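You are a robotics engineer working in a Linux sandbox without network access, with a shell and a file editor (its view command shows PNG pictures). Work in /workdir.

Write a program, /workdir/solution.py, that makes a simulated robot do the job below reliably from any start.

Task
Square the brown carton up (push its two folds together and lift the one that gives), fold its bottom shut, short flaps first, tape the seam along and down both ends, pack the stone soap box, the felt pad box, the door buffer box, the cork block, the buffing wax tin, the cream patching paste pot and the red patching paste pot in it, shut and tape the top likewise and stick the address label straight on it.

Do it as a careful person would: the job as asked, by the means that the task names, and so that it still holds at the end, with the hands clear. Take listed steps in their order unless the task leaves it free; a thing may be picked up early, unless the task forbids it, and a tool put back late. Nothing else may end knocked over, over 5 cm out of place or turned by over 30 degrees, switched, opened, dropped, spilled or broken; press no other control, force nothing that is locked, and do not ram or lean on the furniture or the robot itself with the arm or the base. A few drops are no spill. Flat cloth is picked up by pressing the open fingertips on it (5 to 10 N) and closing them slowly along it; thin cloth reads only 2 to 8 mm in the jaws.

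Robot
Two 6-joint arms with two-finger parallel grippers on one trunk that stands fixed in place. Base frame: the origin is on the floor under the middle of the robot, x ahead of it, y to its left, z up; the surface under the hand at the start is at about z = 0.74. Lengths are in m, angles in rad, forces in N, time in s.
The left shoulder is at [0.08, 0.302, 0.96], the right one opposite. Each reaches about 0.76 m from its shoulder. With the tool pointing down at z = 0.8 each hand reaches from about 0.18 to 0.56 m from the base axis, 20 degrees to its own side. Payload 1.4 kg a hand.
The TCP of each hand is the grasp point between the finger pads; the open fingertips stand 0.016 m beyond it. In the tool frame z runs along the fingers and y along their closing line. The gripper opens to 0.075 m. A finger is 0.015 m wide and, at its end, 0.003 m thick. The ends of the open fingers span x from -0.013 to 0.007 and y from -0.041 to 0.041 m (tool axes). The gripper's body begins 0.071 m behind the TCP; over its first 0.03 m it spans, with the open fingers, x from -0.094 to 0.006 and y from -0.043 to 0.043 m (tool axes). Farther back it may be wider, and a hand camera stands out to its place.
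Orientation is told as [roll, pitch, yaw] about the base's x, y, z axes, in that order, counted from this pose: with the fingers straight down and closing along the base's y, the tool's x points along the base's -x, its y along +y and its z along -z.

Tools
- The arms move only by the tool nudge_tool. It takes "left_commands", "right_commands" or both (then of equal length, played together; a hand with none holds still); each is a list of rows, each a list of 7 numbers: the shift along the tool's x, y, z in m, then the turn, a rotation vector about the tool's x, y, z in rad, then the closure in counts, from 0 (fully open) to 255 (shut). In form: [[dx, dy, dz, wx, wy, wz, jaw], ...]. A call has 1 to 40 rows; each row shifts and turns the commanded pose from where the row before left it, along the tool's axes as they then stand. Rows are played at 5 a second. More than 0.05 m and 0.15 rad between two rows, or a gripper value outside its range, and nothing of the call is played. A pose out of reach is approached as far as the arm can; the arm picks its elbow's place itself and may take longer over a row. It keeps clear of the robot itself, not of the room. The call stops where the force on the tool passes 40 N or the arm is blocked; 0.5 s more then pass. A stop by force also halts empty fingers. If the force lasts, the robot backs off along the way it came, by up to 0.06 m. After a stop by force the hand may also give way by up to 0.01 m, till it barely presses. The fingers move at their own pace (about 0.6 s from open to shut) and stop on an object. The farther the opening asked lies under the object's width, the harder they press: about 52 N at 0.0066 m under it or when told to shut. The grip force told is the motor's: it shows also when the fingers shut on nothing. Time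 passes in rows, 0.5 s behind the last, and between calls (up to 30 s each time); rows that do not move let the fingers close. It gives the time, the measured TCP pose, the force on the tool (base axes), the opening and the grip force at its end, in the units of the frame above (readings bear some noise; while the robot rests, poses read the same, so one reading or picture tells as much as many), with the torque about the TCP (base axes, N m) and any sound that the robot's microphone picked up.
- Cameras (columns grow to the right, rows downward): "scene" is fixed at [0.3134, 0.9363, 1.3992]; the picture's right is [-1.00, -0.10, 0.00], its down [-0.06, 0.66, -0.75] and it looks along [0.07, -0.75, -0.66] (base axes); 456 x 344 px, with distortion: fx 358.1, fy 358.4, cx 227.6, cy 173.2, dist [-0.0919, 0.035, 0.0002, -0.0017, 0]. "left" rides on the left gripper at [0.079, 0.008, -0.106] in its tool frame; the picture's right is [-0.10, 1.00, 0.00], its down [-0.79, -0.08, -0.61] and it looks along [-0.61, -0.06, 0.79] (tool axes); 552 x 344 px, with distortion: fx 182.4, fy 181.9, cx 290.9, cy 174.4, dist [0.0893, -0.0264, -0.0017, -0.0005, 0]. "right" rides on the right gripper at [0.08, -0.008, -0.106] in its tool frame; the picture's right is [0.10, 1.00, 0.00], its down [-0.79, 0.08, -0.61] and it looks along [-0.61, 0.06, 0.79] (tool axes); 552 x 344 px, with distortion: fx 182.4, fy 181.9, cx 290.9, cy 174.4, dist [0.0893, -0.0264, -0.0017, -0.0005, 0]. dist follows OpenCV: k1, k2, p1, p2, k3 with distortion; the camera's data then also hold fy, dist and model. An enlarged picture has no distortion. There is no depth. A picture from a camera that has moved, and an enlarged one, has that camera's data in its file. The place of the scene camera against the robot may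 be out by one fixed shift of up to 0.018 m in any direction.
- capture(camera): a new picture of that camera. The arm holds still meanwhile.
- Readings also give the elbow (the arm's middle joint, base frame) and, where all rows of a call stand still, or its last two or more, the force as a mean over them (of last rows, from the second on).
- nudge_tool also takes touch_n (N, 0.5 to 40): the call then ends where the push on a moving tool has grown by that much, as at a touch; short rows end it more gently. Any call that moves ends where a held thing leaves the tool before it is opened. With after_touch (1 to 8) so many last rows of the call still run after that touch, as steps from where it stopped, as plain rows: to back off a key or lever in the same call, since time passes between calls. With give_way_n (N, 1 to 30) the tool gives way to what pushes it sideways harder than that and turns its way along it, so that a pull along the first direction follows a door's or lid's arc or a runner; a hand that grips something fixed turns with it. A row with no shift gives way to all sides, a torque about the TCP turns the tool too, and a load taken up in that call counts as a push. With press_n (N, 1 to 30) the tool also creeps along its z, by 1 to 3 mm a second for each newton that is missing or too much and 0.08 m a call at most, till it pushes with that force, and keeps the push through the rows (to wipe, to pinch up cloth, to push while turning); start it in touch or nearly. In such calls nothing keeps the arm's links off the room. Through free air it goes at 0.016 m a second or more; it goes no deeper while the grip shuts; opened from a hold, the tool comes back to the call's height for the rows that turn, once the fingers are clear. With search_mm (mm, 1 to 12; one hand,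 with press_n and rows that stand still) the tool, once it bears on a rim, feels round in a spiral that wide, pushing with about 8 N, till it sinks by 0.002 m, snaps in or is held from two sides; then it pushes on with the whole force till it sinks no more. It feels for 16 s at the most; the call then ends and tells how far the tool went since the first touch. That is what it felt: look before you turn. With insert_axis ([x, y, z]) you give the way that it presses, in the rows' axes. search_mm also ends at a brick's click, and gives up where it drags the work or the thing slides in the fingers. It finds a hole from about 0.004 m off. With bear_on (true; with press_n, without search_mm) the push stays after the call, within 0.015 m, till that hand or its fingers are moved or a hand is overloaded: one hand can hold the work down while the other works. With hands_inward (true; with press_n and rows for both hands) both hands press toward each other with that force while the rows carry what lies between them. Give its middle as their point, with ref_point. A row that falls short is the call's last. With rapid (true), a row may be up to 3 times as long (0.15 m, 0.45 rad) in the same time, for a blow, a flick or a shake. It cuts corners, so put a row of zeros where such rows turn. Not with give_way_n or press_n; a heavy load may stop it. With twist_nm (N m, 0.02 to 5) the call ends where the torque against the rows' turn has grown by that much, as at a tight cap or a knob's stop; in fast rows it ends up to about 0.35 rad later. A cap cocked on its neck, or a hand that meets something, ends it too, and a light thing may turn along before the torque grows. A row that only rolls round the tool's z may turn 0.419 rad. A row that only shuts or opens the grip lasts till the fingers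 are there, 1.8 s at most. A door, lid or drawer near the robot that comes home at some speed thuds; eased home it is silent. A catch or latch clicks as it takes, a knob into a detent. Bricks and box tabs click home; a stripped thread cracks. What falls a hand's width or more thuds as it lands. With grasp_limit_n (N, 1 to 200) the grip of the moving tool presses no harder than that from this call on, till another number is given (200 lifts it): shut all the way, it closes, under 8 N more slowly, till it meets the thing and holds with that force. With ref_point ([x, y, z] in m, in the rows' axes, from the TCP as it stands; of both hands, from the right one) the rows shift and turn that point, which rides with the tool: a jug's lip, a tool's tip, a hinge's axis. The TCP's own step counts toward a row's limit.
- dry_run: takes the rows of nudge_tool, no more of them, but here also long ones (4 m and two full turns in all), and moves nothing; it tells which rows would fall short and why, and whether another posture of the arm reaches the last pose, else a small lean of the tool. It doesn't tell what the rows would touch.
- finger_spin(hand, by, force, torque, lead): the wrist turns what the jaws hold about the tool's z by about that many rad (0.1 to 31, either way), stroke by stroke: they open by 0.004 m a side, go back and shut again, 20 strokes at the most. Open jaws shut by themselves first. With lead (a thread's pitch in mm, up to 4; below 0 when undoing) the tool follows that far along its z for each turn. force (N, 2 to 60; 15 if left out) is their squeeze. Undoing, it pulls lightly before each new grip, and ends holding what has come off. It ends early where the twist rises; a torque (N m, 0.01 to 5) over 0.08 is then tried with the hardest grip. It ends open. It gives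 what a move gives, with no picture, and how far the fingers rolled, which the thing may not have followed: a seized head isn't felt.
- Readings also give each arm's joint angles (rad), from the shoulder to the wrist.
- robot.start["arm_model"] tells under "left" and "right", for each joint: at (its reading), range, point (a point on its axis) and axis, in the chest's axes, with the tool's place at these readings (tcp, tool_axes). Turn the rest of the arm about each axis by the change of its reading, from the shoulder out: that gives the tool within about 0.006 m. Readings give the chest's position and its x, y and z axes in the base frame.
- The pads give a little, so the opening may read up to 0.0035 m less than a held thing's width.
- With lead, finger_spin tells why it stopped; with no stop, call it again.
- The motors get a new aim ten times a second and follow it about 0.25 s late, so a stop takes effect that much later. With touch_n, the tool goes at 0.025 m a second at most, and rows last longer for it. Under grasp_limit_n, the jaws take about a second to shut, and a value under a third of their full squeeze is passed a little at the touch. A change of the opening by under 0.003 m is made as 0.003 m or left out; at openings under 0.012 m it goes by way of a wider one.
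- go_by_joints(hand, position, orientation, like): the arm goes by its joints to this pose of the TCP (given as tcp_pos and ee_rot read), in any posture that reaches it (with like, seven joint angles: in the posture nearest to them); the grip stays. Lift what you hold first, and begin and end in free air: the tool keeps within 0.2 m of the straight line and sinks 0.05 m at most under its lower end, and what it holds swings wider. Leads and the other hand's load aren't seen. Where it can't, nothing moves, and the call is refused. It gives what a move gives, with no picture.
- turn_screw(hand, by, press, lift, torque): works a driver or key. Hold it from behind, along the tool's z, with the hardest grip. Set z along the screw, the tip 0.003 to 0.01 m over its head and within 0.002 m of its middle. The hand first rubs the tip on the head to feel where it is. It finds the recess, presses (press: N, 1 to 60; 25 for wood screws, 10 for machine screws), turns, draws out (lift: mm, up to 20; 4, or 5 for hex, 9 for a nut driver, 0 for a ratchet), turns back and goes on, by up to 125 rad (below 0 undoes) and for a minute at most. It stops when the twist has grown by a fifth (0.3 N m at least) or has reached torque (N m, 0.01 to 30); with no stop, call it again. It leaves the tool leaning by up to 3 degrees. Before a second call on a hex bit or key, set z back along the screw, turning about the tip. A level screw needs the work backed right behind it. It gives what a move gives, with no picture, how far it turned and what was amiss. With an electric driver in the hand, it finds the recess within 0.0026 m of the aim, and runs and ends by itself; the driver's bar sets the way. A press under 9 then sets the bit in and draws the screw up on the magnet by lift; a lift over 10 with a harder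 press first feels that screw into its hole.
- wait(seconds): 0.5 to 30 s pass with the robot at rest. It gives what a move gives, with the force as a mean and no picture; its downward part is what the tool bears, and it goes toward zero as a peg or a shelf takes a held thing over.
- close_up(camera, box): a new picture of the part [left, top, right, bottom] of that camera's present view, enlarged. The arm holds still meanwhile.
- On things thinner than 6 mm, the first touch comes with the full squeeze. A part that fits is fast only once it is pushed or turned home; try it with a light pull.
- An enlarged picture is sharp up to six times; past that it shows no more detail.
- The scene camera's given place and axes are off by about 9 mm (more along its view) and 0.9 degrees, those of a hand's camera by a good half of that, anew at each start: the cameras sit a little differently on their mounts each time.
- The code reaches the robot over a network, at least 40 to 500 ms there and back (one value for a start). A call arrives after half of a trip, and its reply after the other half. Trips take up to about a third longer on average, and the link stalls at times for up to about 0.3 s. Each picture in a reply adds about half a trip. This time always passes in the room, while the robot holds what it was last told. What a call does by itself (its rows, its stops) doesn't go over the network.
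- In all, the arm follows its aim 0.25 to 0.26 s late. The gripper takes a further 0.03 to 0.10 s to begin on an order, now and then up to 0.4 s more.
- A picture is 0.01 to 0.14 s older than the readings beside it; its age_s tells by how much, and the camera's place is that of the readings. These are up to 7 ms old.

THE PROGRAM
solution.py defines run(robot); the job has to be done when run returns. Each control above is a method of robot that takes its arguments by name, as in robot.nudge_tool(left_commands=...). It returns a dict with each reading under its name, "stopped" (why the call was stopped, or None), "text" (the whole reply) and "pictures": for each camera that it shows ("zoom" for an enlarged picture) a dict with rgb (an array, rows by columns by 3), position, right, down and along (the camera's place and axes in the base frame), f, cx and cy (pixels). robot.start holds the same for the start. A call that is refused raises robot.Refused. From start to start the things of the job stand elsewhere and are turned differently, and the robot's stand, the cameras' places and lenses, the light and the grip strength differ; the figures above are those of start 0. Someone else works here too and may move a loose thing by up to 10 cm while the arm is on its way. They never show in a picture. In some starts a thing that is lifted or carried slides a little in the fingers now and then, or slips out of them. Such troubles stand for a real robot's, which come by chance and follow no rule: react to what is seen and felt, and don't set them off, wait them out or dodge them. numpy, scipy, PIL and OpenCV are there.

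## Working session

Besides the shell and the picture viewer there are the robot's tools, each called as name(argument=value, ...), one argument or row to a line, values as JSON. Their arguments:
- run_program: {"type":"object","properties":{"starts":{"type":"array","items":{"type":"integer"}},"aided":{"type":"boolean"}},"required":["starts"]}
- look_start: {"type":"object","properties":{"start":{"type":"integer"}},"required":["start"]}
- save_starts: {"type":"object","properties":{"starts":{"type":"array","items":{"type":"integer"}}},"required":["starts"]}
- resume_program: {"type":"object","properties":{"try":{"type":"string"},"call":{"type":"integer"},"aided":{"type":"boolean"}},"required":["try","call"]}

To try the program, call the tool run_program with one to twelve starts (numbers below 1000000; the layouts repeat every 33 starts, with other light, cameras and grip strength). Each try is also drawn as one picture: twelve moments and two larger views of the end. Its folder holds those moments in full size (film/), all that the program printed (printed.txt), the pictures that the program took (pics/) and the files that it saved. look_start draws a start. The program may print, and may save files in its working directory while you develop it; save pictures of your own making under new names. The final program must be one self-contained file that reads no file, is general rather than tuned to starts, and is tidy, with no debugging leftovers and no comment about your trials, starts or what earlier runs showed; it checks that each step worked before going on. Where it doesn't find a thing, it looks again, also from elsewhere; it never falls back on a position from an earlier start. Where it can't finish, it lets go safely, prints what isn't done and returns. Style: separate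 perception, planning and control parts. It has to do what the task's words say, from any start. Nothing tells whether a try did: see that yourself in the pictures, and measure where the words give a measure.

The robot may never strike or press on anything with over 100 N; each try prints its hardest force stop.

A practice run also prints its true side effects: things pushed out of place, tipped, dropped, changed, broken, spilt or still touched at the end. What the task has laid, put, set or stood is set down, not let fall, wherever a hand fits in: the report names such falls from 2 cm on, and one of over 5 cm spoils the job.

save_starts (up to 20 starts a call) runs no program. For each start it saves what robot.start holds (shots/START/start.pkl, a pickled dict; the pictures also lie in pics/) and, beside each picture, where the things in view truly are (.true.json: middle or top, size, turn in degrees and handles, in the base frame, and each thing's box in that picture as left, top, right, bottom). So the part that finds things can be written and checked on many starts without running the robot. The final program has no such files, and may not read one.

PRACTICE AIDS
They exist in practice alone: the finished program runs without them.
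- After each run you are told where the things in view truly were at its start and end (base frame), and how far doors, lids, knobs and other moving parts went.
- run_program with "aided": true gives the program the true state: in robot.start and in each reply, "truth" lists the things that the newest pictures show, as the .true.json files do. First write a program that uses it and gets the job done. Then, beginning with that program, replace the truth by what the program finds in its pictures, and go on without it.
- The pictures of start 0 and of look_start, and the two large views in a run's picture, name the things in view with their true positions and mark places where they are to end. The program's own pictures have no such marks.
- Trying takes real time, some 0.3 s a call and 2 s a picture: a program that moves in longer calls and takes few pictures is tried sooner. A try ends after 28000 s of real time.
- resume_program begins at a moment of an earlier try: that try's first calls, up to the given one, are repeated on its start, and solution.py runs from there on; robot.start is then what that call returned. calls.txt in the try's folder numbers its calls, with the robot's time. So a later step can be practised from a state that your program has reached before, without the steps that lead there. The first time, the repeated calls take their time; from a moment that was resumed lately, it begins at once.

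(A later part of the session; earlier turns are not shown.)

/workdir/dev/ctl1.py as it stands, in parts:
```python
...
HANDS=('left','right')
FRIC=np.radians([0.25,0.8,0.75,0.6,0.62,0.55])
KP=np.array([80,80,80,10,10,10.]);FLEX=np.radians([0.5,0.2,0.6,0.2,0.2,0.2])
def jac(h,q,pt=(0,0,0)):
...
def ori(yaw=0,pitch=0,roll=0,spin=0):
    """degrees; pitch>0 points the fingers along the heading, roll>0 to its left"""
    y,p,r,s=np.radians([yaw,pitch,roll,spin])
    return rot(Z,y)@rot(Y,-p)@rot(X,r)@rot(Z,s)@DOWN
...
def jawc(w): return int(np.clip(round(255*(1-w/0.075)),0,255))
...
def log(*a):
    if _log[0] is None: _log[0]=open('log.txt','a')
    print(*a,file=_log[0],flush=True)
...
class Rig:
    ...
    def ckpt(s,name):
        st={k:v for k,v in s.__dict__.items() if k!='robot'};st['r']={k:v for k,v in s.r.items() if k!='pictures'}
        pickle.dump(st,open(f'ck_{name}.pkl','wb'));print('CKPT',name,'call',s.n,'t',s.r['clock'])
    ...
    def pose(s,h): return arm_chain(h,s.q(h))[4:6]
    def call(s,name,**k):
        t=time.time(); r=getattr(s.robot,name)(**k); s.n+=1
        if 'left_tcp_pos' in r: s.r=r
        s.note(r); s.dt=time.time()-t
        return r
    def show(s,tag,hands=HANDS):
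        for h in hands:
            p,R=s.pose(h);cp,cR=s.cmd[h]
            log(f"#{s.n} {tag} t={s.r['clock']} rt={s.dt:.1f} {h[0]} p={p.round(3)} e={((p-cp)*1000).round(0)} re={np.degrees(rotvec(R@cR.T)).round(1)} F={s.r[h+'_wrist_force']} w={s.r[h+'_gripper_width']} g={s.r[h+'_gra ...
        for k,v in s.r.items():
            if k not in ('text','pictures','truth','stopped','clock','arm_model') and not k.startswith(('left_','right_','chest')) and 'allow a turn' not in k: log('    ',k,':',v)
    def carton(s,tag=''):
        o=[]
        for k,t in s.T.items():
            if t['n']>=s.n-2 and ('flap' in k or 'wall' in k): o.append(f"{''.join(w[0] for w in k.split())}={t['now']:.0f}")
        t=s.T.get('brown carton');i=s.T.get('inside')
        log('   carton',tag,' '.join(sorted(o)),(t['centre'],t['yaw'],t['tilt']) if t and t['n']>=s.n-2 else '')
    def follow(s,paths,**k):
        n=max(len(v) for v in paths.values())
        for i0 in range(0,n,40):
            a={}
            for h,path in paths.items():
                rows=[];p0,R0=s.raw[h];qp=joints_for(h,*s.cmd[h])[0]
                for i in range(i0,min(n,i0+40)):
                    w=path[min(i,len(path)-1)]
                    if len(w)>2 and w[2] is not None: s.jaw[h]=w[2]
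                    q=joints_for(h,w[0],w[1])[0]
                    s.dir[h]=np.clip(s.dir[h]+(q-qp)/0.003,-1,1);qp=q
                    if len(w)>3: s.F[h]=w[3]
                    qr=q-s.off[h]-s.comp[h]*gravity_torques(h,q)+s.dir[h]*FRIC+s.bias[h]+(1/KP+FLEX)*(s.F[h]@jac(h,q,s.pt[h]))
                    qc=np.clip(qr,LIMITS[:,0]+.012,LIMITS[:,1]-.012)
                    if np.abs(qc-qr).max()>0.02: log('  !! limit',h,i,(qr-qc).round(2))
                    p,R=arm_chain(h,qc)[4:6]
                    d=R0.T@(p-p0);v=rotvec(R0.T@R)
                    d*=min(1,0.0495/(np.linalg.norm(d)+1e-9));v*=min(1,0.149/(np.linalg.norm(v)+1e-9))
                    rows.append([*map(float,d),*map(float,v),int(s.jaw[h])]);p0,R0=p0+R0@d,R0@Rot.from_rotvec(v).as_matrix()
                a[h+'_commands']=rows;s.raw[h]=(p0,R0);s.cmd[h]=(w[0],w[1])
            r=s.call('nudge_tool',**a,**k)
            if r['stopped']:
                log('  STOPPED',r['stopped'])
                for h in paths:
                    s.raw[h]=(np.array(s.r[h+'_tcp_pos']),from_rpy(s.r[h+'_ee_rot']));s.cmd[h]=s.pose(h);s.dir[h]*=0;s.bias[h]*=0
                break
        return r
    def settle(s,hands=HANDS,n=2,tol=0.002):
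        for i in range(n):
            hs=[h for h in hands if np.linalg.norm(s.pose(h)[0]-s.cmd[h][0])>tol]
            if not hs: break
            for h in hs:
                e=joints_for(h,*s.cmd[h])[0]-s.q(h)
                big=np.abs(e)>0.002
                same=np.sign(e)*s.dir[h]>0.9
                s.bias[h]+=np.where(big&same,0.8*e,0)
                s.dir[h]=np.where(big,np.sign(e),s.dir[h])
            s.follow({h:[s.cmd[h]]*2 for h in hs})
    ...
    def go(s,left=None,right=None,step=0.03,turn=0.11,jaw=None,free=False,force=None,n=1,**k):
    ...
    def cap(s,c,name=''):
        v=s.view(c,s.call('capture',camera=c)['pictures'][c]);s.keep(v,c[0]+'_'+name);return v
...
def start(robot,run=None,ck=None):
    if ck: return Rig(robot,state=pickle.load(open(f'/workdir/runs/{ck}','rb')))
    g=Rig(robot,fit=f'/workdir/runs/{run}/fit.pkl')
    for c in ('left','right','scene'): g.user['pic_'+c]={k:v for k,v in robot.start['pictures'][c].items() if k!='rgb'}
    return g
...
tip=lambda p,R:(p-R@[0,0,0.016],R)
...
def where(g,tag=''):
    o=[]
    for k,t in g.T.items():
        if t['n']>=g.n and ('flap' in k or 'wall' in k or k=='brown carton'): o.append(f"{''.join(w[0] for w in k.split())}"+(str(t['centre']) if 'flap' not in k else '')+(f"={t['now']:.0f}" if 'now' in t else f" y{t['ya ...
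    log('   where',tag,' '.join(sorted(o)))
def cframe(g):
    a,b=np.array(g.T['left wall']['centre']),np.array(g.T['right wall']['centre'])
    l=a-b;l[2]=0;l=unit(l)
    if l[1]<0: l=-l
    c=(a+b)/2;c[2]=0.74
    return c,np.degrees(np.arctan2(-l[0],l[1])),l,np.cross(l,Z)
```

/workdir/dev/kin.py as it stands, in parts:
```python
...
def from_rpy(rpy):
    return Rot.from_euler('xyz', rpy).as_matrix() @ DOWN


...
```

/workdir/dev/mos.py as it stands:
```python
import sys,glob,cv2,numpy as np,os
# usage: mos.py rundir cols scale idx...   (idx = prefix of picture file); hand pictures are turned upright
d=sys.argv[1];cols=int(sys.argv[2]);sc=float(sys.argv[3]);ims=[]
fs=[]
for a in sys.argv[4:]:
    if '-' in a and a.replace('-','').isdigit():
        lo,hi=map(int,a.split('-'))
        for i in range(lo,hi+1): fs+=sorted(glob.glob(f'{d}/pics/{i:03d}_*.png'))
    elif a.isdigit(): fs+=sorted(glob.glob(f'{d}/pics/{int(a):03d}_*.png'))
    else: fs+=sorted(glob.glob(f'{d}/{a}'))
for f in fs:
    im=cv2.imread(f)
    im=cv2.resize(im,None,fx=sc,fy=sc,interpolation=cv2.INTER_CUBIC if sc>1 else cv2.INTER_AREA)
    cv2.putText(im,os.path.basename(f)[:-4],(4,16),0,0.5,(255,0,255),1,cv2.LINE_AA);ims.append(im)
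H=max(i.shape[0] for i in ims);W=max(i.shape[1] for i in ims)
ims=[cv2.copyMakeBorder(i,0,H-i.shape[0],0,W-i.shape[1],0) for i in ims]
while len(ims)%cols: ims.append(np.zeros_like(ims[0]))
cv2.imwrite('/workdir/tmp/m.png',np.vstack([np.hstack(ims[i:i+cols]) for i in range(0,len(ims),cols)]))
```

```bash
cd /workdir; sed -i 's/FLEX=np.radians(\[0.5,0.2,0.6,0.2,0.2,0.2\])/FLEX=np.radians([0.1,0.1,0.3,0.2,0.2,0.2])/' dev/ctl1.py
cat > solution.py <<'EOF'
import sys; sys.path.insert(0,'/workdir/dev')
from ctl1 import *
def run(robot):
    g=start(robot,ck='011_start9/ck_sq.pkl')
    c=np.array([0.482,0.048,0.74]);a=-2;l=rot(Z,np.radians(a))@Y;f=rot(Z,np.radians(a))@X
    def pair(H,p): return {h:(H+l*SIDE[h]*0.112,ori(a,p,0)) for h in HANDS}
    G=c-f*0.112+Z*0.066
    g.go(**pair(G-f*0.06+Z*0.16,35),jaw=jawc(0.035))
    g.go(**pair(G-f*0.045+Z*0.01,55));g.show('pre');g.carton()
    g.go(**pair(G,55),step=0.012);g.show('in');where(g)
    for h in HANDS: g.jaw[h]=255
    g.go(**pair(G,55),n=6,grasp_limit_n=3);g.show('pinch');where(g)
    g.cap('left');g.cap('scene')
    rel=G-(c+f*0.1235)
    def at(th,x,lift=0):
        H=c+rot(l,np.radians(th))@rel;H=H+f*((x-H@f));return H+Z*lift
    for th in (20,42):
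        g.go(**pair(at(th,0.37),55),step=0.015);g.show(f'th{th}');where(g)
    g.go(**pair(at(th,0.37),55),n=5,grasp_limit_n=25);g.show('squeeze');where(g)
    g.go(**pair(at(66,0.40,0.025),31),step=0.015,turn=0.07);g.show('66');where(g)
    g.go(**pair(at(90,0.42,0.02),7),step=0.015,turn=0.07);g.show('90');where(g)
    g.cap('scene')
    g.go(**pair(at(90,0.42,-0.002),7),step=0.008);g.show('down');where(g)
    g.go(**pair(at(90,0.42,-0.002),7),n=3,jaw=jawc(0.03));g.show('open');where(g)
    g.go(**pair(at(90,0.41,0.045),20));g.show('up');where(g)
    g.cap('scene');g.cap('left')
    g.ckpt('stand')
EOF
```

```text
(no output)
```

resume_program(
  try="runs/011_start9",
  call=67,
  aided=true,
)

```text
start 9: the program ran to its end; ended at 149 s after 17 calls; force stops 0; side effects: none; picture: runs/017_start9/film.png
truly, at the start (base frame, m): brown carton middle [0.498, -0.03, 0.742], turned -98.0 degrees; stone soap box middle [0.429, 0.272, 0.754], turned -140.0 degrees; brown carton inside top [0.454, -0.024, 0.818], turned -98.0 degrees; felt pad box middle [0.559, 0.254, 0.756], turned 136.0 degrees; door buffer box middle [0.51, 0.42, 0.752], turned 135.0 degrees; cork block middle [0.682, 0.232, 0.753], turned 36.0 degrees; buffing wax tin middle [0.374, 0.162, 0.755], turned 38.0 degrees; patching paste pot middle [0.417, 0.404, 0.76], turned 57.0 degrees; patching paste pot middle [0.702, 0.341, 0.76], turned -101.0 degrees; address label middle [0.611, -0.557, 0.815], turned -79.0 degrees; brown carton front bottom flap middle [0.41, -0.018, 0.742], turned to 0.0 degrees (shut 90.0, open 0.0); brown carton back bottom flap middle [0.389, -0.166, 0.751], turned to 0.0 degrees (shut 90.0, open 0.0); brown carton left bottom flap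 middle [0.419, 0.016, 0.748], turned to 0.0 degrees (shut 90.0, open 0.0); brown carton back wall middle [0.477, -0.179, 0.751], turned to 178.0 degrees (shut 90.0, open 0.0); brown carton left wall middle [0.503, 0.005, 0.748], turned to 2.0 degrees (shut 90.0, open 0.0); brown carton right wall middle [0.472, -0.214, 0.744], turned to 2.0 degrees (shut 90.0, open 0.0)
truly, at the end (base frame, m): brown carton middle [0.439, 0.069, 0.866], turned -65.0 degrees; stone soap box middle [0.429, 0.272, 0.754], turned -140.0 degrees; brown carton inside top [0.508, 0.101, 0.911], turned -65.0 degrees; felt pad box middle [0.559, 0.254, 0.756], turned 136.0 degrees; door buffer box middle [0.51, 0.42, 0.752], turned 135.0 degrees; cork block middle [0.682, 0.232, 0.753], turned 36.0 degrees; buffing wax tin middle [0.375, 0.202, 0.755], turned 35.0 degrees; patching paste pot middle [0.417, 0.404, 0.76], turned 57.0 degrees; patching paste pot middle [0.702, 0.341, 0.76], turned -101.0 degrees; address label middle [0.611, -0.557, 0.815], turned -79.0 degrees; brown carton left bottom flap middle [0.466, 0.191, 0.951], turned to 1.4 degrees (shut 90.0, open 0.0); brown carton front bottom flap middle [0.438, 0.068, 0.955], turned to -1.4 degrees (shut 90.0, open 0.0); brown carton left wall middle [0.466, 0.192, 0.866], turned to 81.1 degrees (shut 90.0, open 0.0); brown carton right bottom flap middle [0.559, -0.011, 0.951], turned to 1.4 degrees (shut 90.0, open 0.0); brown carton back bottom flap middle [0.586, 0.111, 0.955], turned to 0.5 degrees (shut 90.0, open 0.0); brown carton right wall middle [0.559, -0.012, 0.866], turned to 81.1 degrees (shut 90.0, open 0.0)
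truly, parts that move: brown carton front bottom flap turns from 90 (shut) to 0 (open) degrees: 0 at the start, -1.4 to 0.2 on the way, -1.4 at the end; brown carton back bottom flap turns from 90 (shut) to 0 (open) degrees: 0 at the start, 0 to 0.6 on the way, 0.5 at the end; brown carton left bottom flap turns from 90 (shut) to 0 (open) degrees: 0 at the start, -3.3 to 1.4 on the way, 1.4 at the end; brown carton back wall turns from 90 (shut) to 0 (open) degrees: 178 at the start, 90.6 to 178 on the way, 91.3 at the end; brown carton left wall turns from 90 (shut) to 0 (open) degrees: 2 at the start, 2 to 92.2 on the way, 81.1 at the end; brown carton right wall turns from 90 (shut) to 0 (open) degrees: 2 at the start, 2 to 92.2 on the way, 81.1 at the end; brown carton back top flap turns from 90 (shut) to 0 (open) degrees: 0 at the start, 0 to 0 on the way, 0 at the end; brown carton right top flap turns from 90 (shut) to 0 (open) degrees: 0 at the start, 0 to 0 on the way, 0 at the end
CKPT stand call 84 t 148.3
```

```bash
cd /workdir; cut -c1-200 runs/017_start9/log.txt | head -50;  python3 dev/mos.py runs/017_start9 3 1.0 'v/*.png'
```

```text
#69 pre t=129.2 rt=2.1 l p=[0.32  0.169 0.853] e=[-9.  4. 37.] re=[1.3 7.4 0.3] F=[0.8, 1.2, 2.8] w=0.035 g=0.0
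#69 pre t=129.2 rt=2.1 r p=[ 0.312 -0.059  0.859] e=[-9. -1. 43.] re=[-0.6  7.4 -0.1] F=[1.0, 0.3, 3.1] w=0.035 g=0.0
     left hand out of reach, approached as far as the arm can : row 5 (row 5: the arm would meet the robot's body; short by 0.02 m and 0.035 rad)
     right hand out of reach, approached as far as the arm can : row 5 (row 5: the arm would meet the robot's body; short by 0.024 m and 0.052 rad)
   carton  bbf=0 btf=0 bw=91 fbf=0 lbf=1 lw=89 rbf=0 rtf=0 rw=89 ([0.482, 0.049, 0.742], -92.0, 0)
#70 in t=130.8 rt=2.1 l p=[0.366 0.164 0.84 ] e=[-8.  0. 34.] re=[0.6 6.4 0.1] F=[-4.1, 1.4, 1.4] w=0.035 g=0.0
#70 in t=130.8 rt=2.1 r p=[ 0.36  -0.061  0.844] e=[-6. -0. 38.] re=[-0.2  6.7 -0.2] F=[-3.9, -3.9, 1.3] w=0.035 g=0.1
   where  bbf=1 bc[0.491, 0.049, 0.742] y-92.0 t0 bw[0.491, 0.045, 0.895]=92 fbf=0 lbf=1 lw[0.494, 0.159, 0.819]=88 rbf=0 rw[0.488, -0.065, 0.819]=88
#71 pinch t=134.6 rt=5.0 l p=[0.368 0.162 0.842] e=[-6. -2. 36.] re=[ 0.1  6.  -0.3] F=[-4.9, 2.3, -0.6] w=0.0032 g=6.0
#71 pinch t=134.6 rt=5.0 r p=[ 0.363 -0.057  0.846] e=[-3.  3. 40.] re=[0.5 6.5 0.2] F=[-2.5, -3.0, 0.6] w=0.003 g=6.9
   where  bbf=0 bc[0.494, 0.047, 0.742] y-92.0 t0 bw[0.494, 0.044, 0.895]=91 fbf=0 lbf=-2 lw[0.497, 0.158, 0.819]=89 rbf=-2 rw[0.491, -0.066, 0.819]=89
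#74 th20 t=137.0 rt=3.1 l p=[0.381 0.16  0.918] e=[ 5. -3. 35.] re=[ 0.2  5.5 -0.2] F=[-0.7, -0.5, -3.5] w=0.0032 g=4.5
#74 th20 t=137.0 rt=3.1 r p=[ 0.377 -0.056  0.922] e=[ 9.  4. 39.] re=[ 0.7  6.1 -0.3] F=[0.4, 0.0, -3.5] w=0.003 g=5.9
   where  bbf=0 bc[0.468, 0.046, 0.786] y-92.0 t20 fbf=0 lbf=-0 lw[0.499, 0.156, 0.861]=91 rbf=0 rw[0.49, -0.068, 0.856]=91
#75 th42 t=138.8 rt=2.6 l p=[0.389 0.161 0.983] e=[13. -3. 37.] re=[ 0.   6.1 -0.2] F=[-1.4, -0.4, -4.0] w=0.0035 g=5.8
#75 th42 t=138.8 rt=2.6 r p=[ 0.382 -0.057  0.983] e=[13.  4. 36.] re=[ 0.4  6.7 -0.1] F=[-0.8, -0.3, -4.6] w=0.0021 g=0.1
   where  bbf=0 bc[0.418, 0.048, 0.83] y-93.0 t43 fbf=0 lbf=-0 lw[0.475, 0.158, 0.891]=92 rbf=0 rw[0.465, -0.065, 0.882]=92
  STOPPED stopped in row 1 (right hand): the held thing left the tool; the commanded pose is now the measured one
#76 squeeze t=139.8 rt=1.3 l p=[0.388 0.16  0.983] e=[0. 0. 0.] re=[0. 0. 0.] F=[0.4, -0.8, -1.0] w=0.0025 g=22.2 STOP=stopped in row 1 (right hand): the held thing left the tool; the commanded pose i
#76 squeeze t=139.8 rt=1.3 r p=[ 0.381 -0.057  0.984] e=[0. 0. 0.] re=[0. 0. 0.] F=[0.1, 0.3, 0.5] w=0.0 g=40.2 STOP=stopped in row 1 (right hand): the held thing left the tool; the commanded pose is 
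     stopped in row 1 (right hand) : the held thing left the tool; the commanded pose is now the measured one
   where  bbf=0 bc[0.418, 0.048, 0.83] y-92.0 t43 fbf=0 lbf=-0 lw[0.475, 0.158, 0.891]=92 rbf=0 rw[0.465, -0.065, 0.882]=92
#77 66 t=141.7 rt=2.8 l p=[0.408 0.162 1.006] e=[ 3. -0. -1.] re=[-0.3 -0.5  0.2] F=[-6.1, 2.1, -3.1] w=0.0025 g=22.7
#77 66 t=141.7 rt=2.8 r p=[ 0.399 -0.062  1.007] e=[ 0. -0.  0.] re=[ 0.1 -0.4  0. ] F=[-5.6, -3.6, -3.1] w=0.0 g=40.1
   where  bbf=0 bc[0.398, 0.055, 0.85] y-86.0 t60 fbf=0 lbf=-1 lw[0.458, 0.165, 0.888]=86 rbf=0 rw[0.473, -0.058, 0.888]=86
  !! limit right 4 [0.   0.   0.   0.04 0.   0.  ]
  !! limit right 5 [0.   0.   0.   0.17 0.   0.  ]
  !! limit right 6 [0.   0.   0.   0.17 0.   0.  ]
#78 90 t=143.7 rt=3.2 l p=[0.44  0.159 1.011] e=[15. -3. 15.] re=[-1.  -5.5  0.5] F=[-7.6, 2.3, 0.5] w=0.0025 g=22.7
#78 90 t=143.7 rt=3.2 r p=[ 0.451 -0.046  1.003] e=[33. 16.  7.] re=[ 4.3 -8.5 -0.1] F=[-3.7, -2.5, 0.3] w=0.0 g=40.4
   where  bbf=0 bc[0.415, 0.055, 0.857] y-79.0 t70 fbf=0 lbf=-0 lw[0.466, 0.164, 0.88]=78 rbf=5 rw[0.508, -0.055, 0.887]=78
  !! limit right 0 [0.  0.  0.  0.1 0.  0. ]
  !! limit right 1 [0.   0.   0.   0.06 0.   0.  ]
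#80 down t=145.3 rt=2.9 l p=[0.434 0.158 1.009] e=[ 8. -4. 35.] re=[-2.6 -6.3  0.3] F=[2.8, -1.4, 16.1] w=0.0025 g=22.7
#80 down t=145.3 rt=2.9 r p=[ 0.427 -0.06   0.972] e=[ 9.  2. -2.] re=[ 0.6 -1.6  0.3] F=[8.0, 4.2, 3.3] w=0.0 g=40.6
   where  bbf=0 bc[0.409, 0.052, 0.852] y-80.0 t68 fbf=0 lbf=-3 lw[0.462, 0.162, 0.88]=80 rbf=2 rw[0.499, -0.059, 0.88]=80
#81 open t=146.9 rt=2.1 l p=[0.427 0.16  0.981] e=[ 2. -2.  7.] re=[-1.  -1.6  0.1] F=[-1.7, -0.3, 0.7] w=0.0294 g=0.0
#81 open t=146.9 rt=2.1 r p=[ 0.426 -0.06   0.972] e=[ 8.  2. -2.] re=[ 0.6 -1.3  0.3] F=[6.8, 4.3, 3.0] w=0.0299 g=0.0
   where  bbf=0 bc[0.414, 0.068, 0.856] y-81.0 t68 fbf=0 lbf=1 lw[0.468, 0.18, 0.886]=82 rbf=2 rw[0.503, -0.041, 0.885]=82
#82 up t=148.3 rt=1.6 l p=[0.416 0.164 1.023] e=[-0.  1.  2.] re=[-0.3  0.1  0.2] F=[5.7, -0.8, 3.8] w=0.0294 g=0.0
#82 up t=148.3 rt=1.6 r p=[ 0.408 -0.062  1.021] e=[-0. -0.  0.] re=[0.3 0.1 0. ] F=[5.5, 3.8, 4.0] w=0.0299 g=0.1
   where  bbf=0 bc[0.439, 0.069, 0.866] y-65.0 t90 fbf=-1 lbf=1 lw[0.466, 0.192, 0.866]=81 rbf=1 rw[0.559, -0.012, 0.866]=81
```

View /workdir/tmp/m.png

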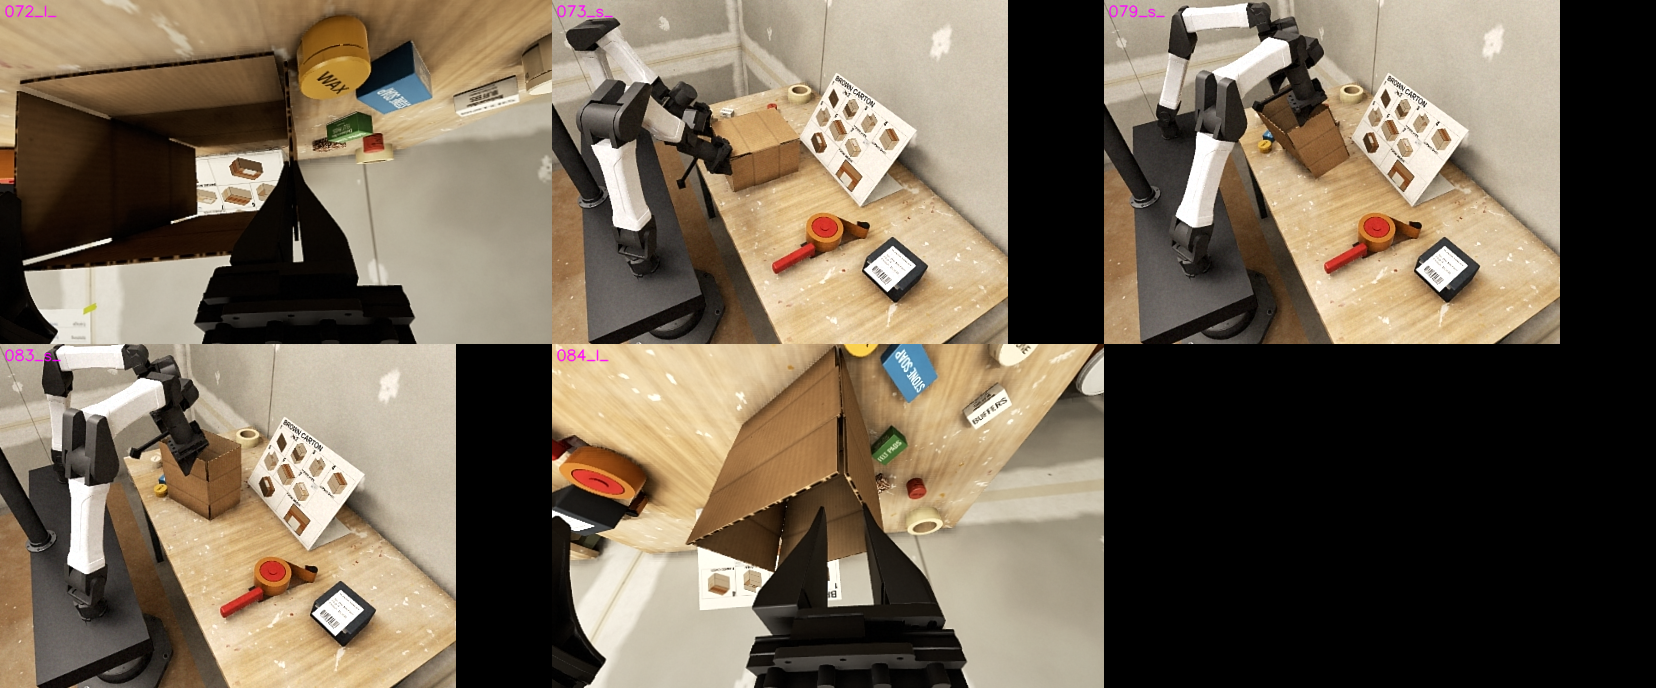

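```bash
cd /workdir; python3 - <<'EOF'
s=open('dev/ctl1.py').read()
s=s.replace("            if r['stopped']:\n                log('  STOPPED',r['stopped'])","            if any('out of reach' in k for k in r): log('  CLIPPED',[v for k,v in r.items() if 'out of reach' in k]); s.resync([h for h in paths if any(k.startswith(h+' hand out') for k in r)]); break\n            if r['stopped']:\n                log('  STOPPED',r['stopped'])")
s=s.replace("    def settle(","""    def resync(s,hands):
        for h in hands:
            p=np.array(s.r[h+'_tcp_pos']);rp=s.r[h+'_ee_rot']
            s.call('go_by_joints',hand=h,position=list(map(float,p)),orientation=list(rp),like=list(s.r[h+'_joint angles']))
            s.raw[h]=(p,from_rpy(rp));s.F[h]=np.zeros(3);s.cmd[h]=s.pose(h);s.dir[h]*=0;s.bias[h]*=0
    def settle(""")
s=s.replace("s.cmd[h]=s.pose(h);s.dir[h]*=0;s.bias[h]*=0\n                break","s.cmd[h]=s.pose(h);s.F[h]=np.zeros(3);s.dir[h]*=0;s.bias[h]*=0\n                break")
open('dev/ctl1.py','w').write(s)
EOF
cat > solution.py <<'EOF'
import sys; sys.path.insert(0,'/workdir/dev')
from ctl1 import *
def run(robot):
    g=start(robot,ck='017_start9/ck_stand.pkl')
    c,a,l,f=cframe(g);log(c,a)
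    def pair(H,a,p,half=0.112): 
        l=rot(Z,np.radians(a))@Y
        return {h:(H+l*SIDE[h]*half,ori(a,p,0)) for h in HANDS}
    G=c-f*0.03+Z*0.238
    g.go(**pair(G+Z*0.055,a-8,40),jaw=jawc(0.05),grasp_limit_n=25);g.show('above')
    g.go(**pair(G,a-8,40),step=0.015);g.show('in');where(g)
    g.go(**pair(G,a-8,40),n=5,jaw=255);g.show('pinch');where(g)
    G=np.array([0.435,0.02,0.981])
    g.go(**pair(G,0,40),step=0.015,turn=0.06);g.show('moved');where(g)
    g.go(**pair(G,0,40),n=3,jaw=jawc(0.03));g.show('open');where(g)
    g.go(**pair(G+Z*0.05,0,40));where(g)
    g.cap('scene')
    g.ckpt('std')
    c,a,l,f=cframe(g);log(c,a)
    rim=0.9165
    def flap(an,rad=0.058,r=10,p=30):
        t=np.radians(an);o={}
        for h in HANDS:
            m=l*SIDE[h];e=Z*np.cos(t)-m*np.sin(t);nrm=m*np.cos(t)+Z*np.sin(t)
            o[h]=tip(c+Z*(rim-0.74)+m*0.112+e*rad+nrm*0.004,ori(a,p,-SIDE[h]*r))
        return o
    g.go(**flap(-20,0.11),jaw=255)
    g.go(**flap(-20,r=30))
    for an in (20,50,80,100):
        g.go(**flap(an,r=30-an*.25),step=0.012);where(g,an)
    g.show('100');g.cap('scene')
    for an in (70,40,20):
        g.go(**flap(an,r=30-an*.25),step=0.012);where(g,an)
    for an in (60,90,120,140,155):
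        g.go(**flap(an,r=max(0,30-an*.25),p=20),step=0.012);where(g,an);g.show(an)
    g.cap('scene')
    for an in (120,90,60,30):
        g.go(**flap(an,r=max(0,30-an*.25)),step=0.012);where(g,an)
    g.go(**flap(10,0.11));where(g)
    g.cap('scene');g.cap('left')
    g.ckpt('short')
EOF
```

```text
(no output)
```

resume_program(
  try="runs/017_start9",
  call=84,
  aided=true,
)

```text
start 9: the program crashed; ended at 184 s after 26 calls; force stops 0; side effects: carton left bottom is still touched; carton right bottom is still touched; picture: runs/018_start9/film.png
truly, at the start (base frame, m): brown carton middle [0.498, -0.03, 0.742], turned -98.0 degrees; stone soap box middle [0.429, 0.272, 0.754], turned -140.0 degrees; brown carton inside top [0.454, -0.024, 0.818], turned -98.0 degrees; felt pad box middle [0.559, 0.254, 0.756], turned 136.0 degrees; door buffer box middle [0.51, 0.42, 0.752], turned 135.0 degrees; cork block middle [0.682, 0.232, 0.753], turned 36.0 degrees; buffing wax tin middle [0.374, 0.162, 0.755], turned 38.0 degrees; patching paste pot middle [0.417, 0.404, 0.76], turned 57.0 degrees; patching paste pot middle [0.702, 0.341, 0.76], turned -101.0 degrees; address label middle [0.611, -0.557, 0.815], turned -79.0 degrees; brown carton front bottom flap middle [0.41, -0.018, 0.742], turned to 0.0 degrees (shut 90.0, open 0.0); brown carton back bottom flap middle [0.389, -0.166, 0.751], turned to 0.0 degrees (shut 90.0, open 0.0); brown carton left bottom flap middle [0.419, 0.016, 0.748], turned to 0.0 degrees (shut 90.0, open 0.0); brown carton back wall middle [0.477, -0.179, 0.751], turned to 178.0 degrees (shut 90.0, open 0.0); brown carton left wall middle [0.503, 0.005, 0.748], turned to 2.0 degrees (shut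 90.0, open 0.0); brown carton right wall middle [0.472, -0.214, 0.744], turned to 2.0 degrees (shut 90.0, open 0.0)
truly, at the end (base frame, m): brown carton middle [0.39, 0.004, 0.866], turned -81.0 degrees; stone soap box middle [0.429, 0.272, 0.754], turned -140.0 degrees; brown carton inside top [0.466, 0.016, 0.911], turned -81.0 degrees; felt pad box middle [0.559, 0.254, 0.756], turned 136.0 degrees; door buffer box middle [0.51, 0.42, 0.752], turned 135.0 degrees; cork block middle [0.682, 0.232, 0.753], turned 36.0 degrees; buffing wax tin middle [0.375, 0.202, 0.755], turned 35.0 degrees; patching paste pot middle [0.417, 0.404, 0.76], turned 57.0 degrees; patching paste pot middle [0.702, 0.341, 0.76], turned -101.0 degrees; address label middle [0.611, -0.557, 0.815], turned -79.0 degrees; brown carton left bottom flap middle [0.453, 0.091, 0.894], turned to 120.8 degrees (shut 90.0, open 0.0); brown carton right bottom flap middle [0.479, -0.061, 0.903], turned to 105.2 degrees (shut 90.0, open 0.0); brown carton left wall middle [0.45, 0.123, 0.866], turned to 87.4 degrees (shut 90.0, open 0.0); brown carton right wall middle [0.484, -0.098, 0.866], turned to 87.4 degrees (shut 90.0, open 0.0); brown carton front bottom flap middle [0.39, 0.004, 0.955], turned to -0.8 degrees (shut 90.0, open 0.0); brown carton back wall middle [0.543, 0.021, 0.866], turned to 92.6 degrees (shut 90.0, open 0.0)
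truly, parts that move: brown carton front bottom flap turns from 90 (shut) to 0 (open) degrees: 0 at the start, -5.4 to 0.2 on the way, -0.8 at the end; brown carton back bottom flap turns from 90 (shut) to 0 (open) degrees: 0 at the start, -6.5 to 0.6 on the way, -1.5 at the end; brown carton left bottom flap turns from 90 (shut) to 0 (open) degrees: 0 at the start, -3.3 to 132.8 on the way, 120.8 at the end; brown carton back wall turns from 90 (shut) to 0 (open) degrees: 178 at the start, 90.6 to 178 on the way, 92.6 at the end; brown carton left wall turns from 90 (shut) to 0 (open) degrees: 2 at the start, 2 to 92.2 on the way, 87.4 at the end; brown carton right wall turns from 90 (shut) to 0 (open) degrees: 2 at the start, 2 to 92.2 on the way, 87.4 at the end; brown carton back top flap turns from 90 (shut) to 0 (open) degrees: 0 at the start, 0 to 0 on the way, 0 at the end; brown carton right top flap turns from 90 (shut) to 0 (open) degrees: 0 at the start, 0 to 0 on the way, 0 at the end
CKPT std call 91 t 161.1
Traceback (most recent call last):
  File "solution.py", line 38, in run
    g.go(**flap(an,r=max(0,30-an*.25)),step=0.012);where(g,an)
    ~~~~^^^^^^^^^^^^^^^^^^^^^^^^^^^^^^^^^^^^^^^^^^
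  File "/workdir/dev/ctl1.py", line 122, in go
    r=s.follow(paths,**k)
  File "/workdir/dev/ctl1.py", line 87, in follow
    if any('out of reach' in k for k in r): log('  CLIPPED',[v for k,v in r.items() if 'out of reach' in k]); s.resync([h for h in paths if any(k.startswith(h+' hand out') for k in r)]); break
                                                                                                              ~~~~~~~~^^^^^^^^^^^^^^^^^^^^^^^^^^^^^^^^^^^^^^^^^^^^^^^^^^^^^^^^^^^^^^^^^^^
  File "/workdir/dev/ctl1.py", line 97, in resync
    s.call('go_by_joints',hand=h,position=list(map(float,p)),orientation=list(rp),like=list(s.r[h+'_joint angles']))
    ~~~~~~^^^^^^^^^^^^^^^^^^^^^^^^^^^^^^^^^^^^^^^^^^^^^^^^^^^^^^^^^^^^^^^^^^^^^^^^^^^^^^^^^^^^^^^^^^^^^^^^^^^^^^^^^^
  File "/workdir/dev/ctl1.py", line 50, in call
    t=time.time(); r=getattr(s.robot,name)(**k); s.n+=1
                     ~~~~~~~~~~~~~~~~~~~~~^^^^^
Refused: it found no way there; nothing moved
```

```bash
cd /workdir; cut -c1-200 runs/018_start9/log.txt | head -70;  python3 dev/mos.py runs/018_start9 3 1.0 'v/*.png'
```

```text
[0.5125 0.09   0.74  ] 24.507405230129717
#85 above t=150.4 rt=1.8 l p=[0.453 0.186 1.032] e=[-1.  1. -1.] re=[ 0.2  0.8 -0.1] F=[6.3, -2.0, 3.2] w=0.0495 g=0.0
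#85 above t=150.4 rt=1.8 r p=[ 0.517 -0.03   1.033] e=[-0. -1.  0.] re=[-0.1  0.  -0.3] F=[-5.8, -3.5, -3.1] w=0.0499 g=0.0
#86 in t=152.0 rt=2.1 l p=[0.453 0.186 0.978] e=[-1.  1. -0.] re=[0.1 0.4 0.2] F=[1.6, 0.0, 2.8] w=0.0495 g=0.0
#86 in t=152.0 rt=2.1 r p=[ 0.518 -0.03   0.978] e=[ 1. -0.  0.] re=[-0.1 -0.1 -0. ] F=[6.1, 4.4, 4.1] w=0.0499 g=0.1
   where  bbf=0 bc[0.439, 0.069, 0.866] y-65.0 t90 fbf=-1 lbf=1 lw[0.466, 0.192, 0.866]=81 rbf=1 rw[0.559, -0.012, 0.866]=81
#87 pinch t=155.7 rt=7.2 l p=[0.456 0.183 0.978] e=[ 2. -2.  0.] re=[-0.8 -0.5  0.5] F=[2.6, -0.5, 2.2] w=0.003 g=27.0
#87 pinch t=155.7 rt=7.2 r p=[ 0.516 -0.024  0.977] e=[-1.  5. -1.] re=[1.1 0.2 1. ] F=[5.1, 4.0, 2.3] w=0.003 g=27.0
   where  bbf=0 bc[0.439, 0.062, 0.867] y-65.0 t90 fbf=-2 lbf=-1 lw[0.466, 0.187, 0.867]=83 rbf=-0 rw[0.559, -0.016, 0.867]=83
#88 moved t=157.9 rt=5.0 l p=[0.435 0.128 0.98 ] e=[ 0. -4. -1.] re=[-1.3  0.3 -0.2] F=[5.5, -4.7, 2.6] w=0.003 g=26.6
#88 moved t=157.9 rt=5.0 r p=[ 0.434 -0.086  0.979] e=[-1.  6. -2.] re=[1.  0.8 0.8] F=[5.2, 3.8, 0.3] w=0.003 g=27.3
   where  bbf=0 bc[0.385, 0.015, 0.87] y-81.0 t91 fbf=-2 lbf=-1 lw[0.445, 0.126, 0.868]=82 rbf=-1 rw[0.479, -0.095, 0.871]=82
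#89 open t=159.9 rt=3.0 l p=[0.435 0.128 0.979] e=[ 0. -4. -2.] re=[-1.4  0.4 -0.2] F=[0.3, 0.3, 1.0] w=0.0299 g=0.0
#89 open t=159.9 rt=3.0 r p=[ 0.435 -0.09   0.98 ] e=[ 0.  2. -1.] re=[0.1 0.  0. ] F=[4.7, 4.3, 2.6] w=0.0299 g=0.0
   where  bbf=0 bc[0.384, 0.015, 0.866] y-81.0 t90 fbf=-1 lbf=-1 lw[0.443, 0.127, 0.866]=82 rbf=-1 rw[0.478, -0.094, 0.866]=82
   where  bbf=0 bc[0.384, 0.015, 0.866] y-81.0 t90 fbf=-1 lbf=-1 lw[0.443, 0.127, 0.866]=82 rbf=-1 rw[0.478, -0.094, 0.866]=82
[0.4605 0.0165 0.74  ] 8.999251045839278
   where 20 bbf=0 bc[0.386, 0.009, 0.866] y-80.0 t90 fbf=-1 lbf=5 lw[0.444, 0.121, 0.866]=82 rbf=5 rw[0.482, -0.099, 0.866]=82
   where 50 bbf=-0 bc[0.388, 0.009, 0.866] y-80.0 t90 fbf=-1 lbf=24 lw[0.447, 0.122, 0.866]=82 rbf=21 rw[0.484, -0.099, 0.866]=82
   where 80 bbf=-4 bc[0.392, 0.01, 0.866] y-80.0 t90 fbf=-5 lbf=45 lw[0.451, 0.122, 0.866]=82 rbf=42 rw[0.488, -0.098, 0.866]=82
   where 100 bbf=-6 bc[0.397, 0.008, 0.866] y-80.0 t90 fbf=-5 lbf=52 lw[0.455, 0.122, 0.866]=83 rbf=55 rw[0.492, -0.099, 0.866]=83
#97 100 t=170.3 rt=1.9 l p=[0.458 0.088 0.952] e=[14. 17. 27.] re=[ 1.4 -4.8  2. ] F=[-4.0, 7.6, 5.8] w=0.0 g=33.0
#97 100 t=170.3 rt=1.9 r p=[ 0.475 -0.052  0.955] e=[ 14. -12.  31.] re=[-0.6 -5.2 -1.6] F=[-3.6, -5.4, 10.3] w=0.0 g=7.8
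   where 70 bbf=-4 bc[0.392, 0.006, 0.866] y-81.0 t90 fbf=-2 lbf=48 lw[0.451, 0.122, 0.866]=85 rbf=55 rw[0.487, -0.099, 0.866]=85
   where 40 bbf=-2 bc[0.39, 0.005, 0.866] y-81.0 t90 fbf=-1 lbf=27 lw[0.449, 0.122, 0.866]=85 rbf=31 rw[0.485, -0.099, 0.866]=85
   where 20 bbf=-2 bc[0.39, 0.006, 0.866] y-81.0 t90 fbf=-1 lbf=25 lw[0.449, 0.122, 0.866]=85 rbf=28 rw[0.485, -0.099, 0.866]=85
   where 60 bbf=-2 bc[0.39, 0.006, 0.866] y-81.0 t90 fbf=-1 lbf=40 lw[0.449, 0.122, 0.866]=85 rbf=45 rw[0.485, -0.099, 0.866]=85
#102 60 t=176.2 rt=2.2 l p=[0.451 0.087 0.972] e=[6. 5. 9.] re=[-0.9 -2.1  0.1] F=[-6.1, 5.1, -2.0] w=0.0 g=33.2
#102 60 t=176.2 rt=2.2 r p=[ 0.471 -0.052  0.973] e=[ 5. -1. 10.] re=[ 0.8 -1.9 -0.3] F=[-7.4, -5.9, -1.5] w=0.0 g=8.6
   where 90 bbf=-4 bc[0.391, 0.006, 0.866] y-81.0 t90 fbf=-3 lbf=60 lw[0.45, 0.122, 0.866]=85 rbf=63 rw[0.486, -0.099, 0.866]=85
#103 90 t=177.6 rt=2.5 l p=[0.454 0.073 0.958] e=[ 8.  2. 22.] re=[-1.7 -3.3 -0.1] F=[-6.0, 6.1, 3.1] w=0.0 g=32.2
#103 90 t=177.6 rt=2.5 r p=[ 0.47  -0.039  0.958] e=[ 6.  1. 22.] re=[ 1.7 -3.3 -0.2] F=[-5.3, -4.6, 4.5] w=0.0 g=8.2
  CLIPPED ['row 2 (row 2: the arm would meet the other arm; short by 0.011 m and 0.052 rad)']
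   where 120 bbf=-2 bc[0.392, 0.004, 0.866] y-81.0 t90 fbf=-2 lbf=73 lw[0.452, 0.124, 0.866]=88 rbf=92 rw[0.486, -0.098, 0.866]=88
#105 120 t=179.5 rt=1.7 l p=[0.457 0.068 0.947] e=[0. 0. 0.] re=[0. 0. 0.] F=[-0.2, 0.6, 1.3] w=0.0 g=32.8
#105 120 t=179.5 rt=1.7 r p=[ 0.469 -0.033  0.93 ] e=[ 4. 11. 24.] re=[ 4.8 -1.8  1.1] F=[0.4, 1.0, 5.6] w=0.0 g=8.4
   where 140 bc[0.392, 0.004, 0.866] y-81.0 t90 bw[0.544, 0.021, 0.866]=92 fbf=-2 lbf=118 lw[0.451, 0.123, 0.866]=88 rbf=113 rw[0.485, -0.098, 0.866]=88
#106 140 t=181.5 rt=4.0 l p=[0.456 0.072 0.903] e=[ 12. -15.  14.] re=[-3.8 -3.6 -0.3] F=[1.1, -1.5, 6.2] w=0.0 g=32.9
#106 140 t=181.5 rt=4.0 r p=[ 0.47  -0.038  0.911] e=[ 3. 17. 21.] re=[ 5.8 -1.1  1.4] F=[4.7, 5.6, 3.3] w=0.0 g=8.8
   where 155 bc[0.39, 0.004, 0.866] y-81.0 t90 bw[0.543, 0.021, 0.866]=92 fbf=-1 lbf=133 lw[0.45, 0.123, 0.866]=88 rbf=133 rw[0.484, -0.098, 0.866]=88
#107 155 t=182.7 rt=1.9 l p=[0.453 0.08  0.893] e=[ 11. -18.  12.] re=[-3.7 -3.2 -0.2] F=[6.5, -6.8, 2.9] w=0.0 g=32.8
#107 155 t=182.7 rt=1.9 r p=[ 0.47  -0.048  0.894] e=[ 1. 19. 14.] re=[ 5.8 -0.3  1.6] F=[6.2, 7.4, 2.9] w=0.0 g=8.5
  CLIPPED ['row 3 (row 3: the arm would meet the other arm; short by 0.008 m and 0.052 rad)']
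```

View /workdir/tmp/m.png

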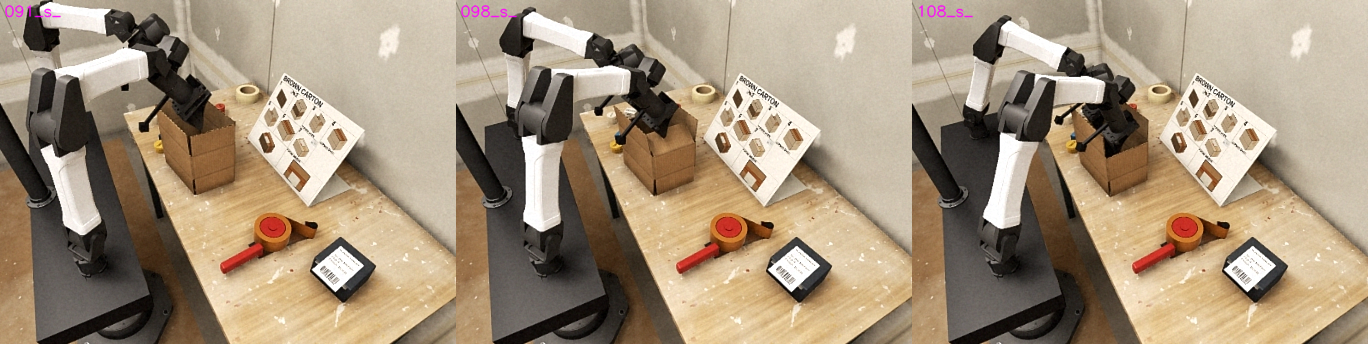

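```bash
cd /workdir; python3 - <<'EOF'
s=open('dev/ctl1.py').read()
s=s.replace("            s.call('go_by_joints',hand=h,position=list(map(float,p)),orientation=list(rp),like=list(s.r[h+'_joint angles']))\n","")
open('dev/ctl1.py','w').write(s)
EOF
cat > solution.py <<'EOF'
import sys; sys.path.insert(0,'/workdir/dev')
from ctl1 import *
def run(robot):
    g=start(robot,ck='018_start9/ck_std.pkl')
    c,a,l,f=cframe(g);a=5;l=rot(Z,np.radians(a))@Y;f=np.cross(l,Z)
    rim=0.9165;c[2]=rim
    def both(y,z,r=10,p=25,x=0.015): return {h:tip(c+l*SIDE[h]*y+Z*z+f*x,ori(a,p,-SIDE[h]*r)) for h in HANDS}
    g.go(**both(0.135,0.10,25,35),jaw=255)
    g.go(**both(0.135,0.045,25))
    for y,z,r in ((0.10,0.045,20),(0.078,0.04,12),(0.078,0.02,8),(0.078,0,8),(0.078,-0.02,8),(0.08,-0.04,8)):
        g.go(**both(y,z,r),step=0.012);g.show(f'{y} {z}');where(g)
    for z in (-0.02,0.0,0.03,0.06,0.10):
        g.go(**both(0.078,z,8,25 if z<0.05 else 35),step=0.012);where(g,z)
    g.call('wait',seconds=5);where(g)
    g.cap('scene');g.cap('left')
    g.ckpt('short')
    c,a,l,f=cframe(g);c[2]=rim+0.004
    def longs(x,z):
        return dict(left=tip(c+f*x+l*0.035+Z*z,ori(a,25,-35)),right=tip(c-f*x-l*0.035+Z*z,ori(a,25,35)))
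    g.go(**longs(0.11,0.095));
    g.go(**longs(0.11,0.05));g.show('pre');where(g)
    for x,z in ((0.07,0.05),(0.045,0.045),(0.035,0.025),(0.035,0.005),(0.035,-0.01)):
        g.go(**longs(x,z),step=0.012);g.show(f'{x} {z}');where(g)
    g.cap('scene')
    for z in (0.01,0.03,0.05,0.08):
        g.go(**longs(0.035,z),step=0.012);where(g,z)
    g.call('wait',seconds=5);where(g)
    g.cap('scene');g.cap('left')
    g.ckpt('long')
EOF
```

```text
(no output)
```

resume_program(
  try="runs/018_start9",
  call=91,
  aided=true,
)

```text
start 9: the program ran to its end; ended at 207 s after 31 calls; force stops 0; side effects: none; picture: runs/019_start9/film.png
truly, at the start (base frame, m): brown carton middle [0.498, -0.03, 0.742], turned -98.0 degrees; stone soap box middle [0.429, 0.272, 0.754], turned -140.0 degrees; brown carton inside top [0.454, -0.024, 0.818], turned -98.0 degrees; felt pad box middle [0.559, 0.254, 0.756], turned 136.0 degrees; door buffer box middle [0.51, 0.42, 0.752], turned 135.0 degrees; cork block middle [0.682, 0.232, 0.753], turned 36.0 degrees; buffing wax tin middle [0.374, 0.162, 0.755], turned 38.0 degrees; patching paste pot middle [0.417, 0.404, 0.76], turned 57.0 degrees; patching paste pot middle [0.702, 0.341, 0.76], turned -101.0 degrees; address label middle [0.611, -0.557, 0.815], turned -79.0 degrees; brown carton front bottom flap middle [0.41, -0.018, 0.742], turned to 0.0 degrees (shut 90.0, open 0.0); brown carton back bottom flap middle [0.389, -0.166, 0.751], turned to 0.0 degrees (shut 90.0, open 0.0); brown carton left bottom flap middle [0.419, 0.016, 0.748], turned to 0.0 degrees (shut 90.0, open 0.0); brown carton back wall middle [0.477, -0.179, 0.751], turned to 178.0 degrees (shut 90.0, open 0.0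); brown carton left wall middle [0.503, 0.005, 0.748], turned to 2.0 degrees (shut 90.0, open 0.0); brown carton right wall middle [0.472, -0.214, 0.744], turned to 2.0 degrees (shut 90.0, open 0.0)
truly, at the end (base frame, m): brown carton middle [0.439, 0.094, 0.866], turned -120.0 degrees; stone soap box middle [0.429, 0.272, 0.754], turned -140.0 degrees; felt pad box middle [0.559, 0.254, 0.756], turned 136.0 degrees; door buffer box middle [0.51, 0.42, 0.752], turned 135.0 degrees; cork block middle [0.682, 0.232, 0.753], turned 36.0 degrees; buffing wax tin middle [0.375, 0.202, 0.755], turned 35.0 degrees; patching paste pot middle [0.417, 0.404, 0.76], turned 57.0 degrees; patching paste pot middle [0.702, 0.341, 0.76], turned -101.0 degrees; address label middle [0.611, -0.557, 0.815], turned -79.0 degrees; brown carton right bottom flap middle [0.445, -0.045, 0.951], turned to 1.4 degrees (shut 90.0, open 0.0); brown carton front bottom flap middle [0.438, 0.094, 0.955], turned to -0.1 degrees (shut 90.0, open 0.0); brown carton back bottom flap middle [0.565, 0.006, 0.955], turned to -1.0 degrees (shut 90.0, open 0.0); brown carton left bottom flap middle [0.555, 0.142, 0.951], turned to 8.8 degrees (shut 90.0, open 0.0); brown carton right wall middle [0.445, -0.046, 0.866], turned to 85.3 degrees (shut 90.0, open 0.0); brown carton back wall middle [0.565, 0.006, 0.866], turned to 94.7 degrees (shut 90.0, open 0.0); brown carton left wall middle [0.558, 0.147, 0.866], turned to 85.3 degrees (shut 90.0, open 0.0)
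truly, parts that move: brown carton front bottom flap turns from 90 (shut) to 0 (open) degrees: 0 at the start, -3.7 to 1.5 on the way, -0.1 at the end; brown carton back bottom flap turns from 90 (shut) to 0 (open) degrees: 0 at the start, -1.3 to 0.5 on the way, -1 at the end; brown carton left bottom flap turns from 90 (shut) to 0 (open) degrees: 0 at the start, -1.3 to 21.4 on the way, 8.8 at the end; brown carton back wall turns from 90 (shut) to 0 (open) degrees: 178 at the start, 94.7 to 178 on the way, 94.7 at the end; brown carton left wall turns from 90 (shut) to 0 (open) degrees: 2 at the start, 2 to 85.3 on the way, 85.3 at the end; brown carton right wall turns from 90 (shut) to 0 (open) degrees: 2 at the start, 2 to 85.3 on the way, 85.3 at the end; brown carton right bottom flap turns from 90 (shut) to 0 (open) degrees: 1.4 at the start, -1.4 to 13.4 on the way, 1.4 at the end; brown carton right top flap turns from 90 (shut) to 0 (open) degrees: -0 at the start, -0 to -0 on the way, -0 at the end
CKPT short call 107 t 185.0
CKPT long call 122 t 206.3
```

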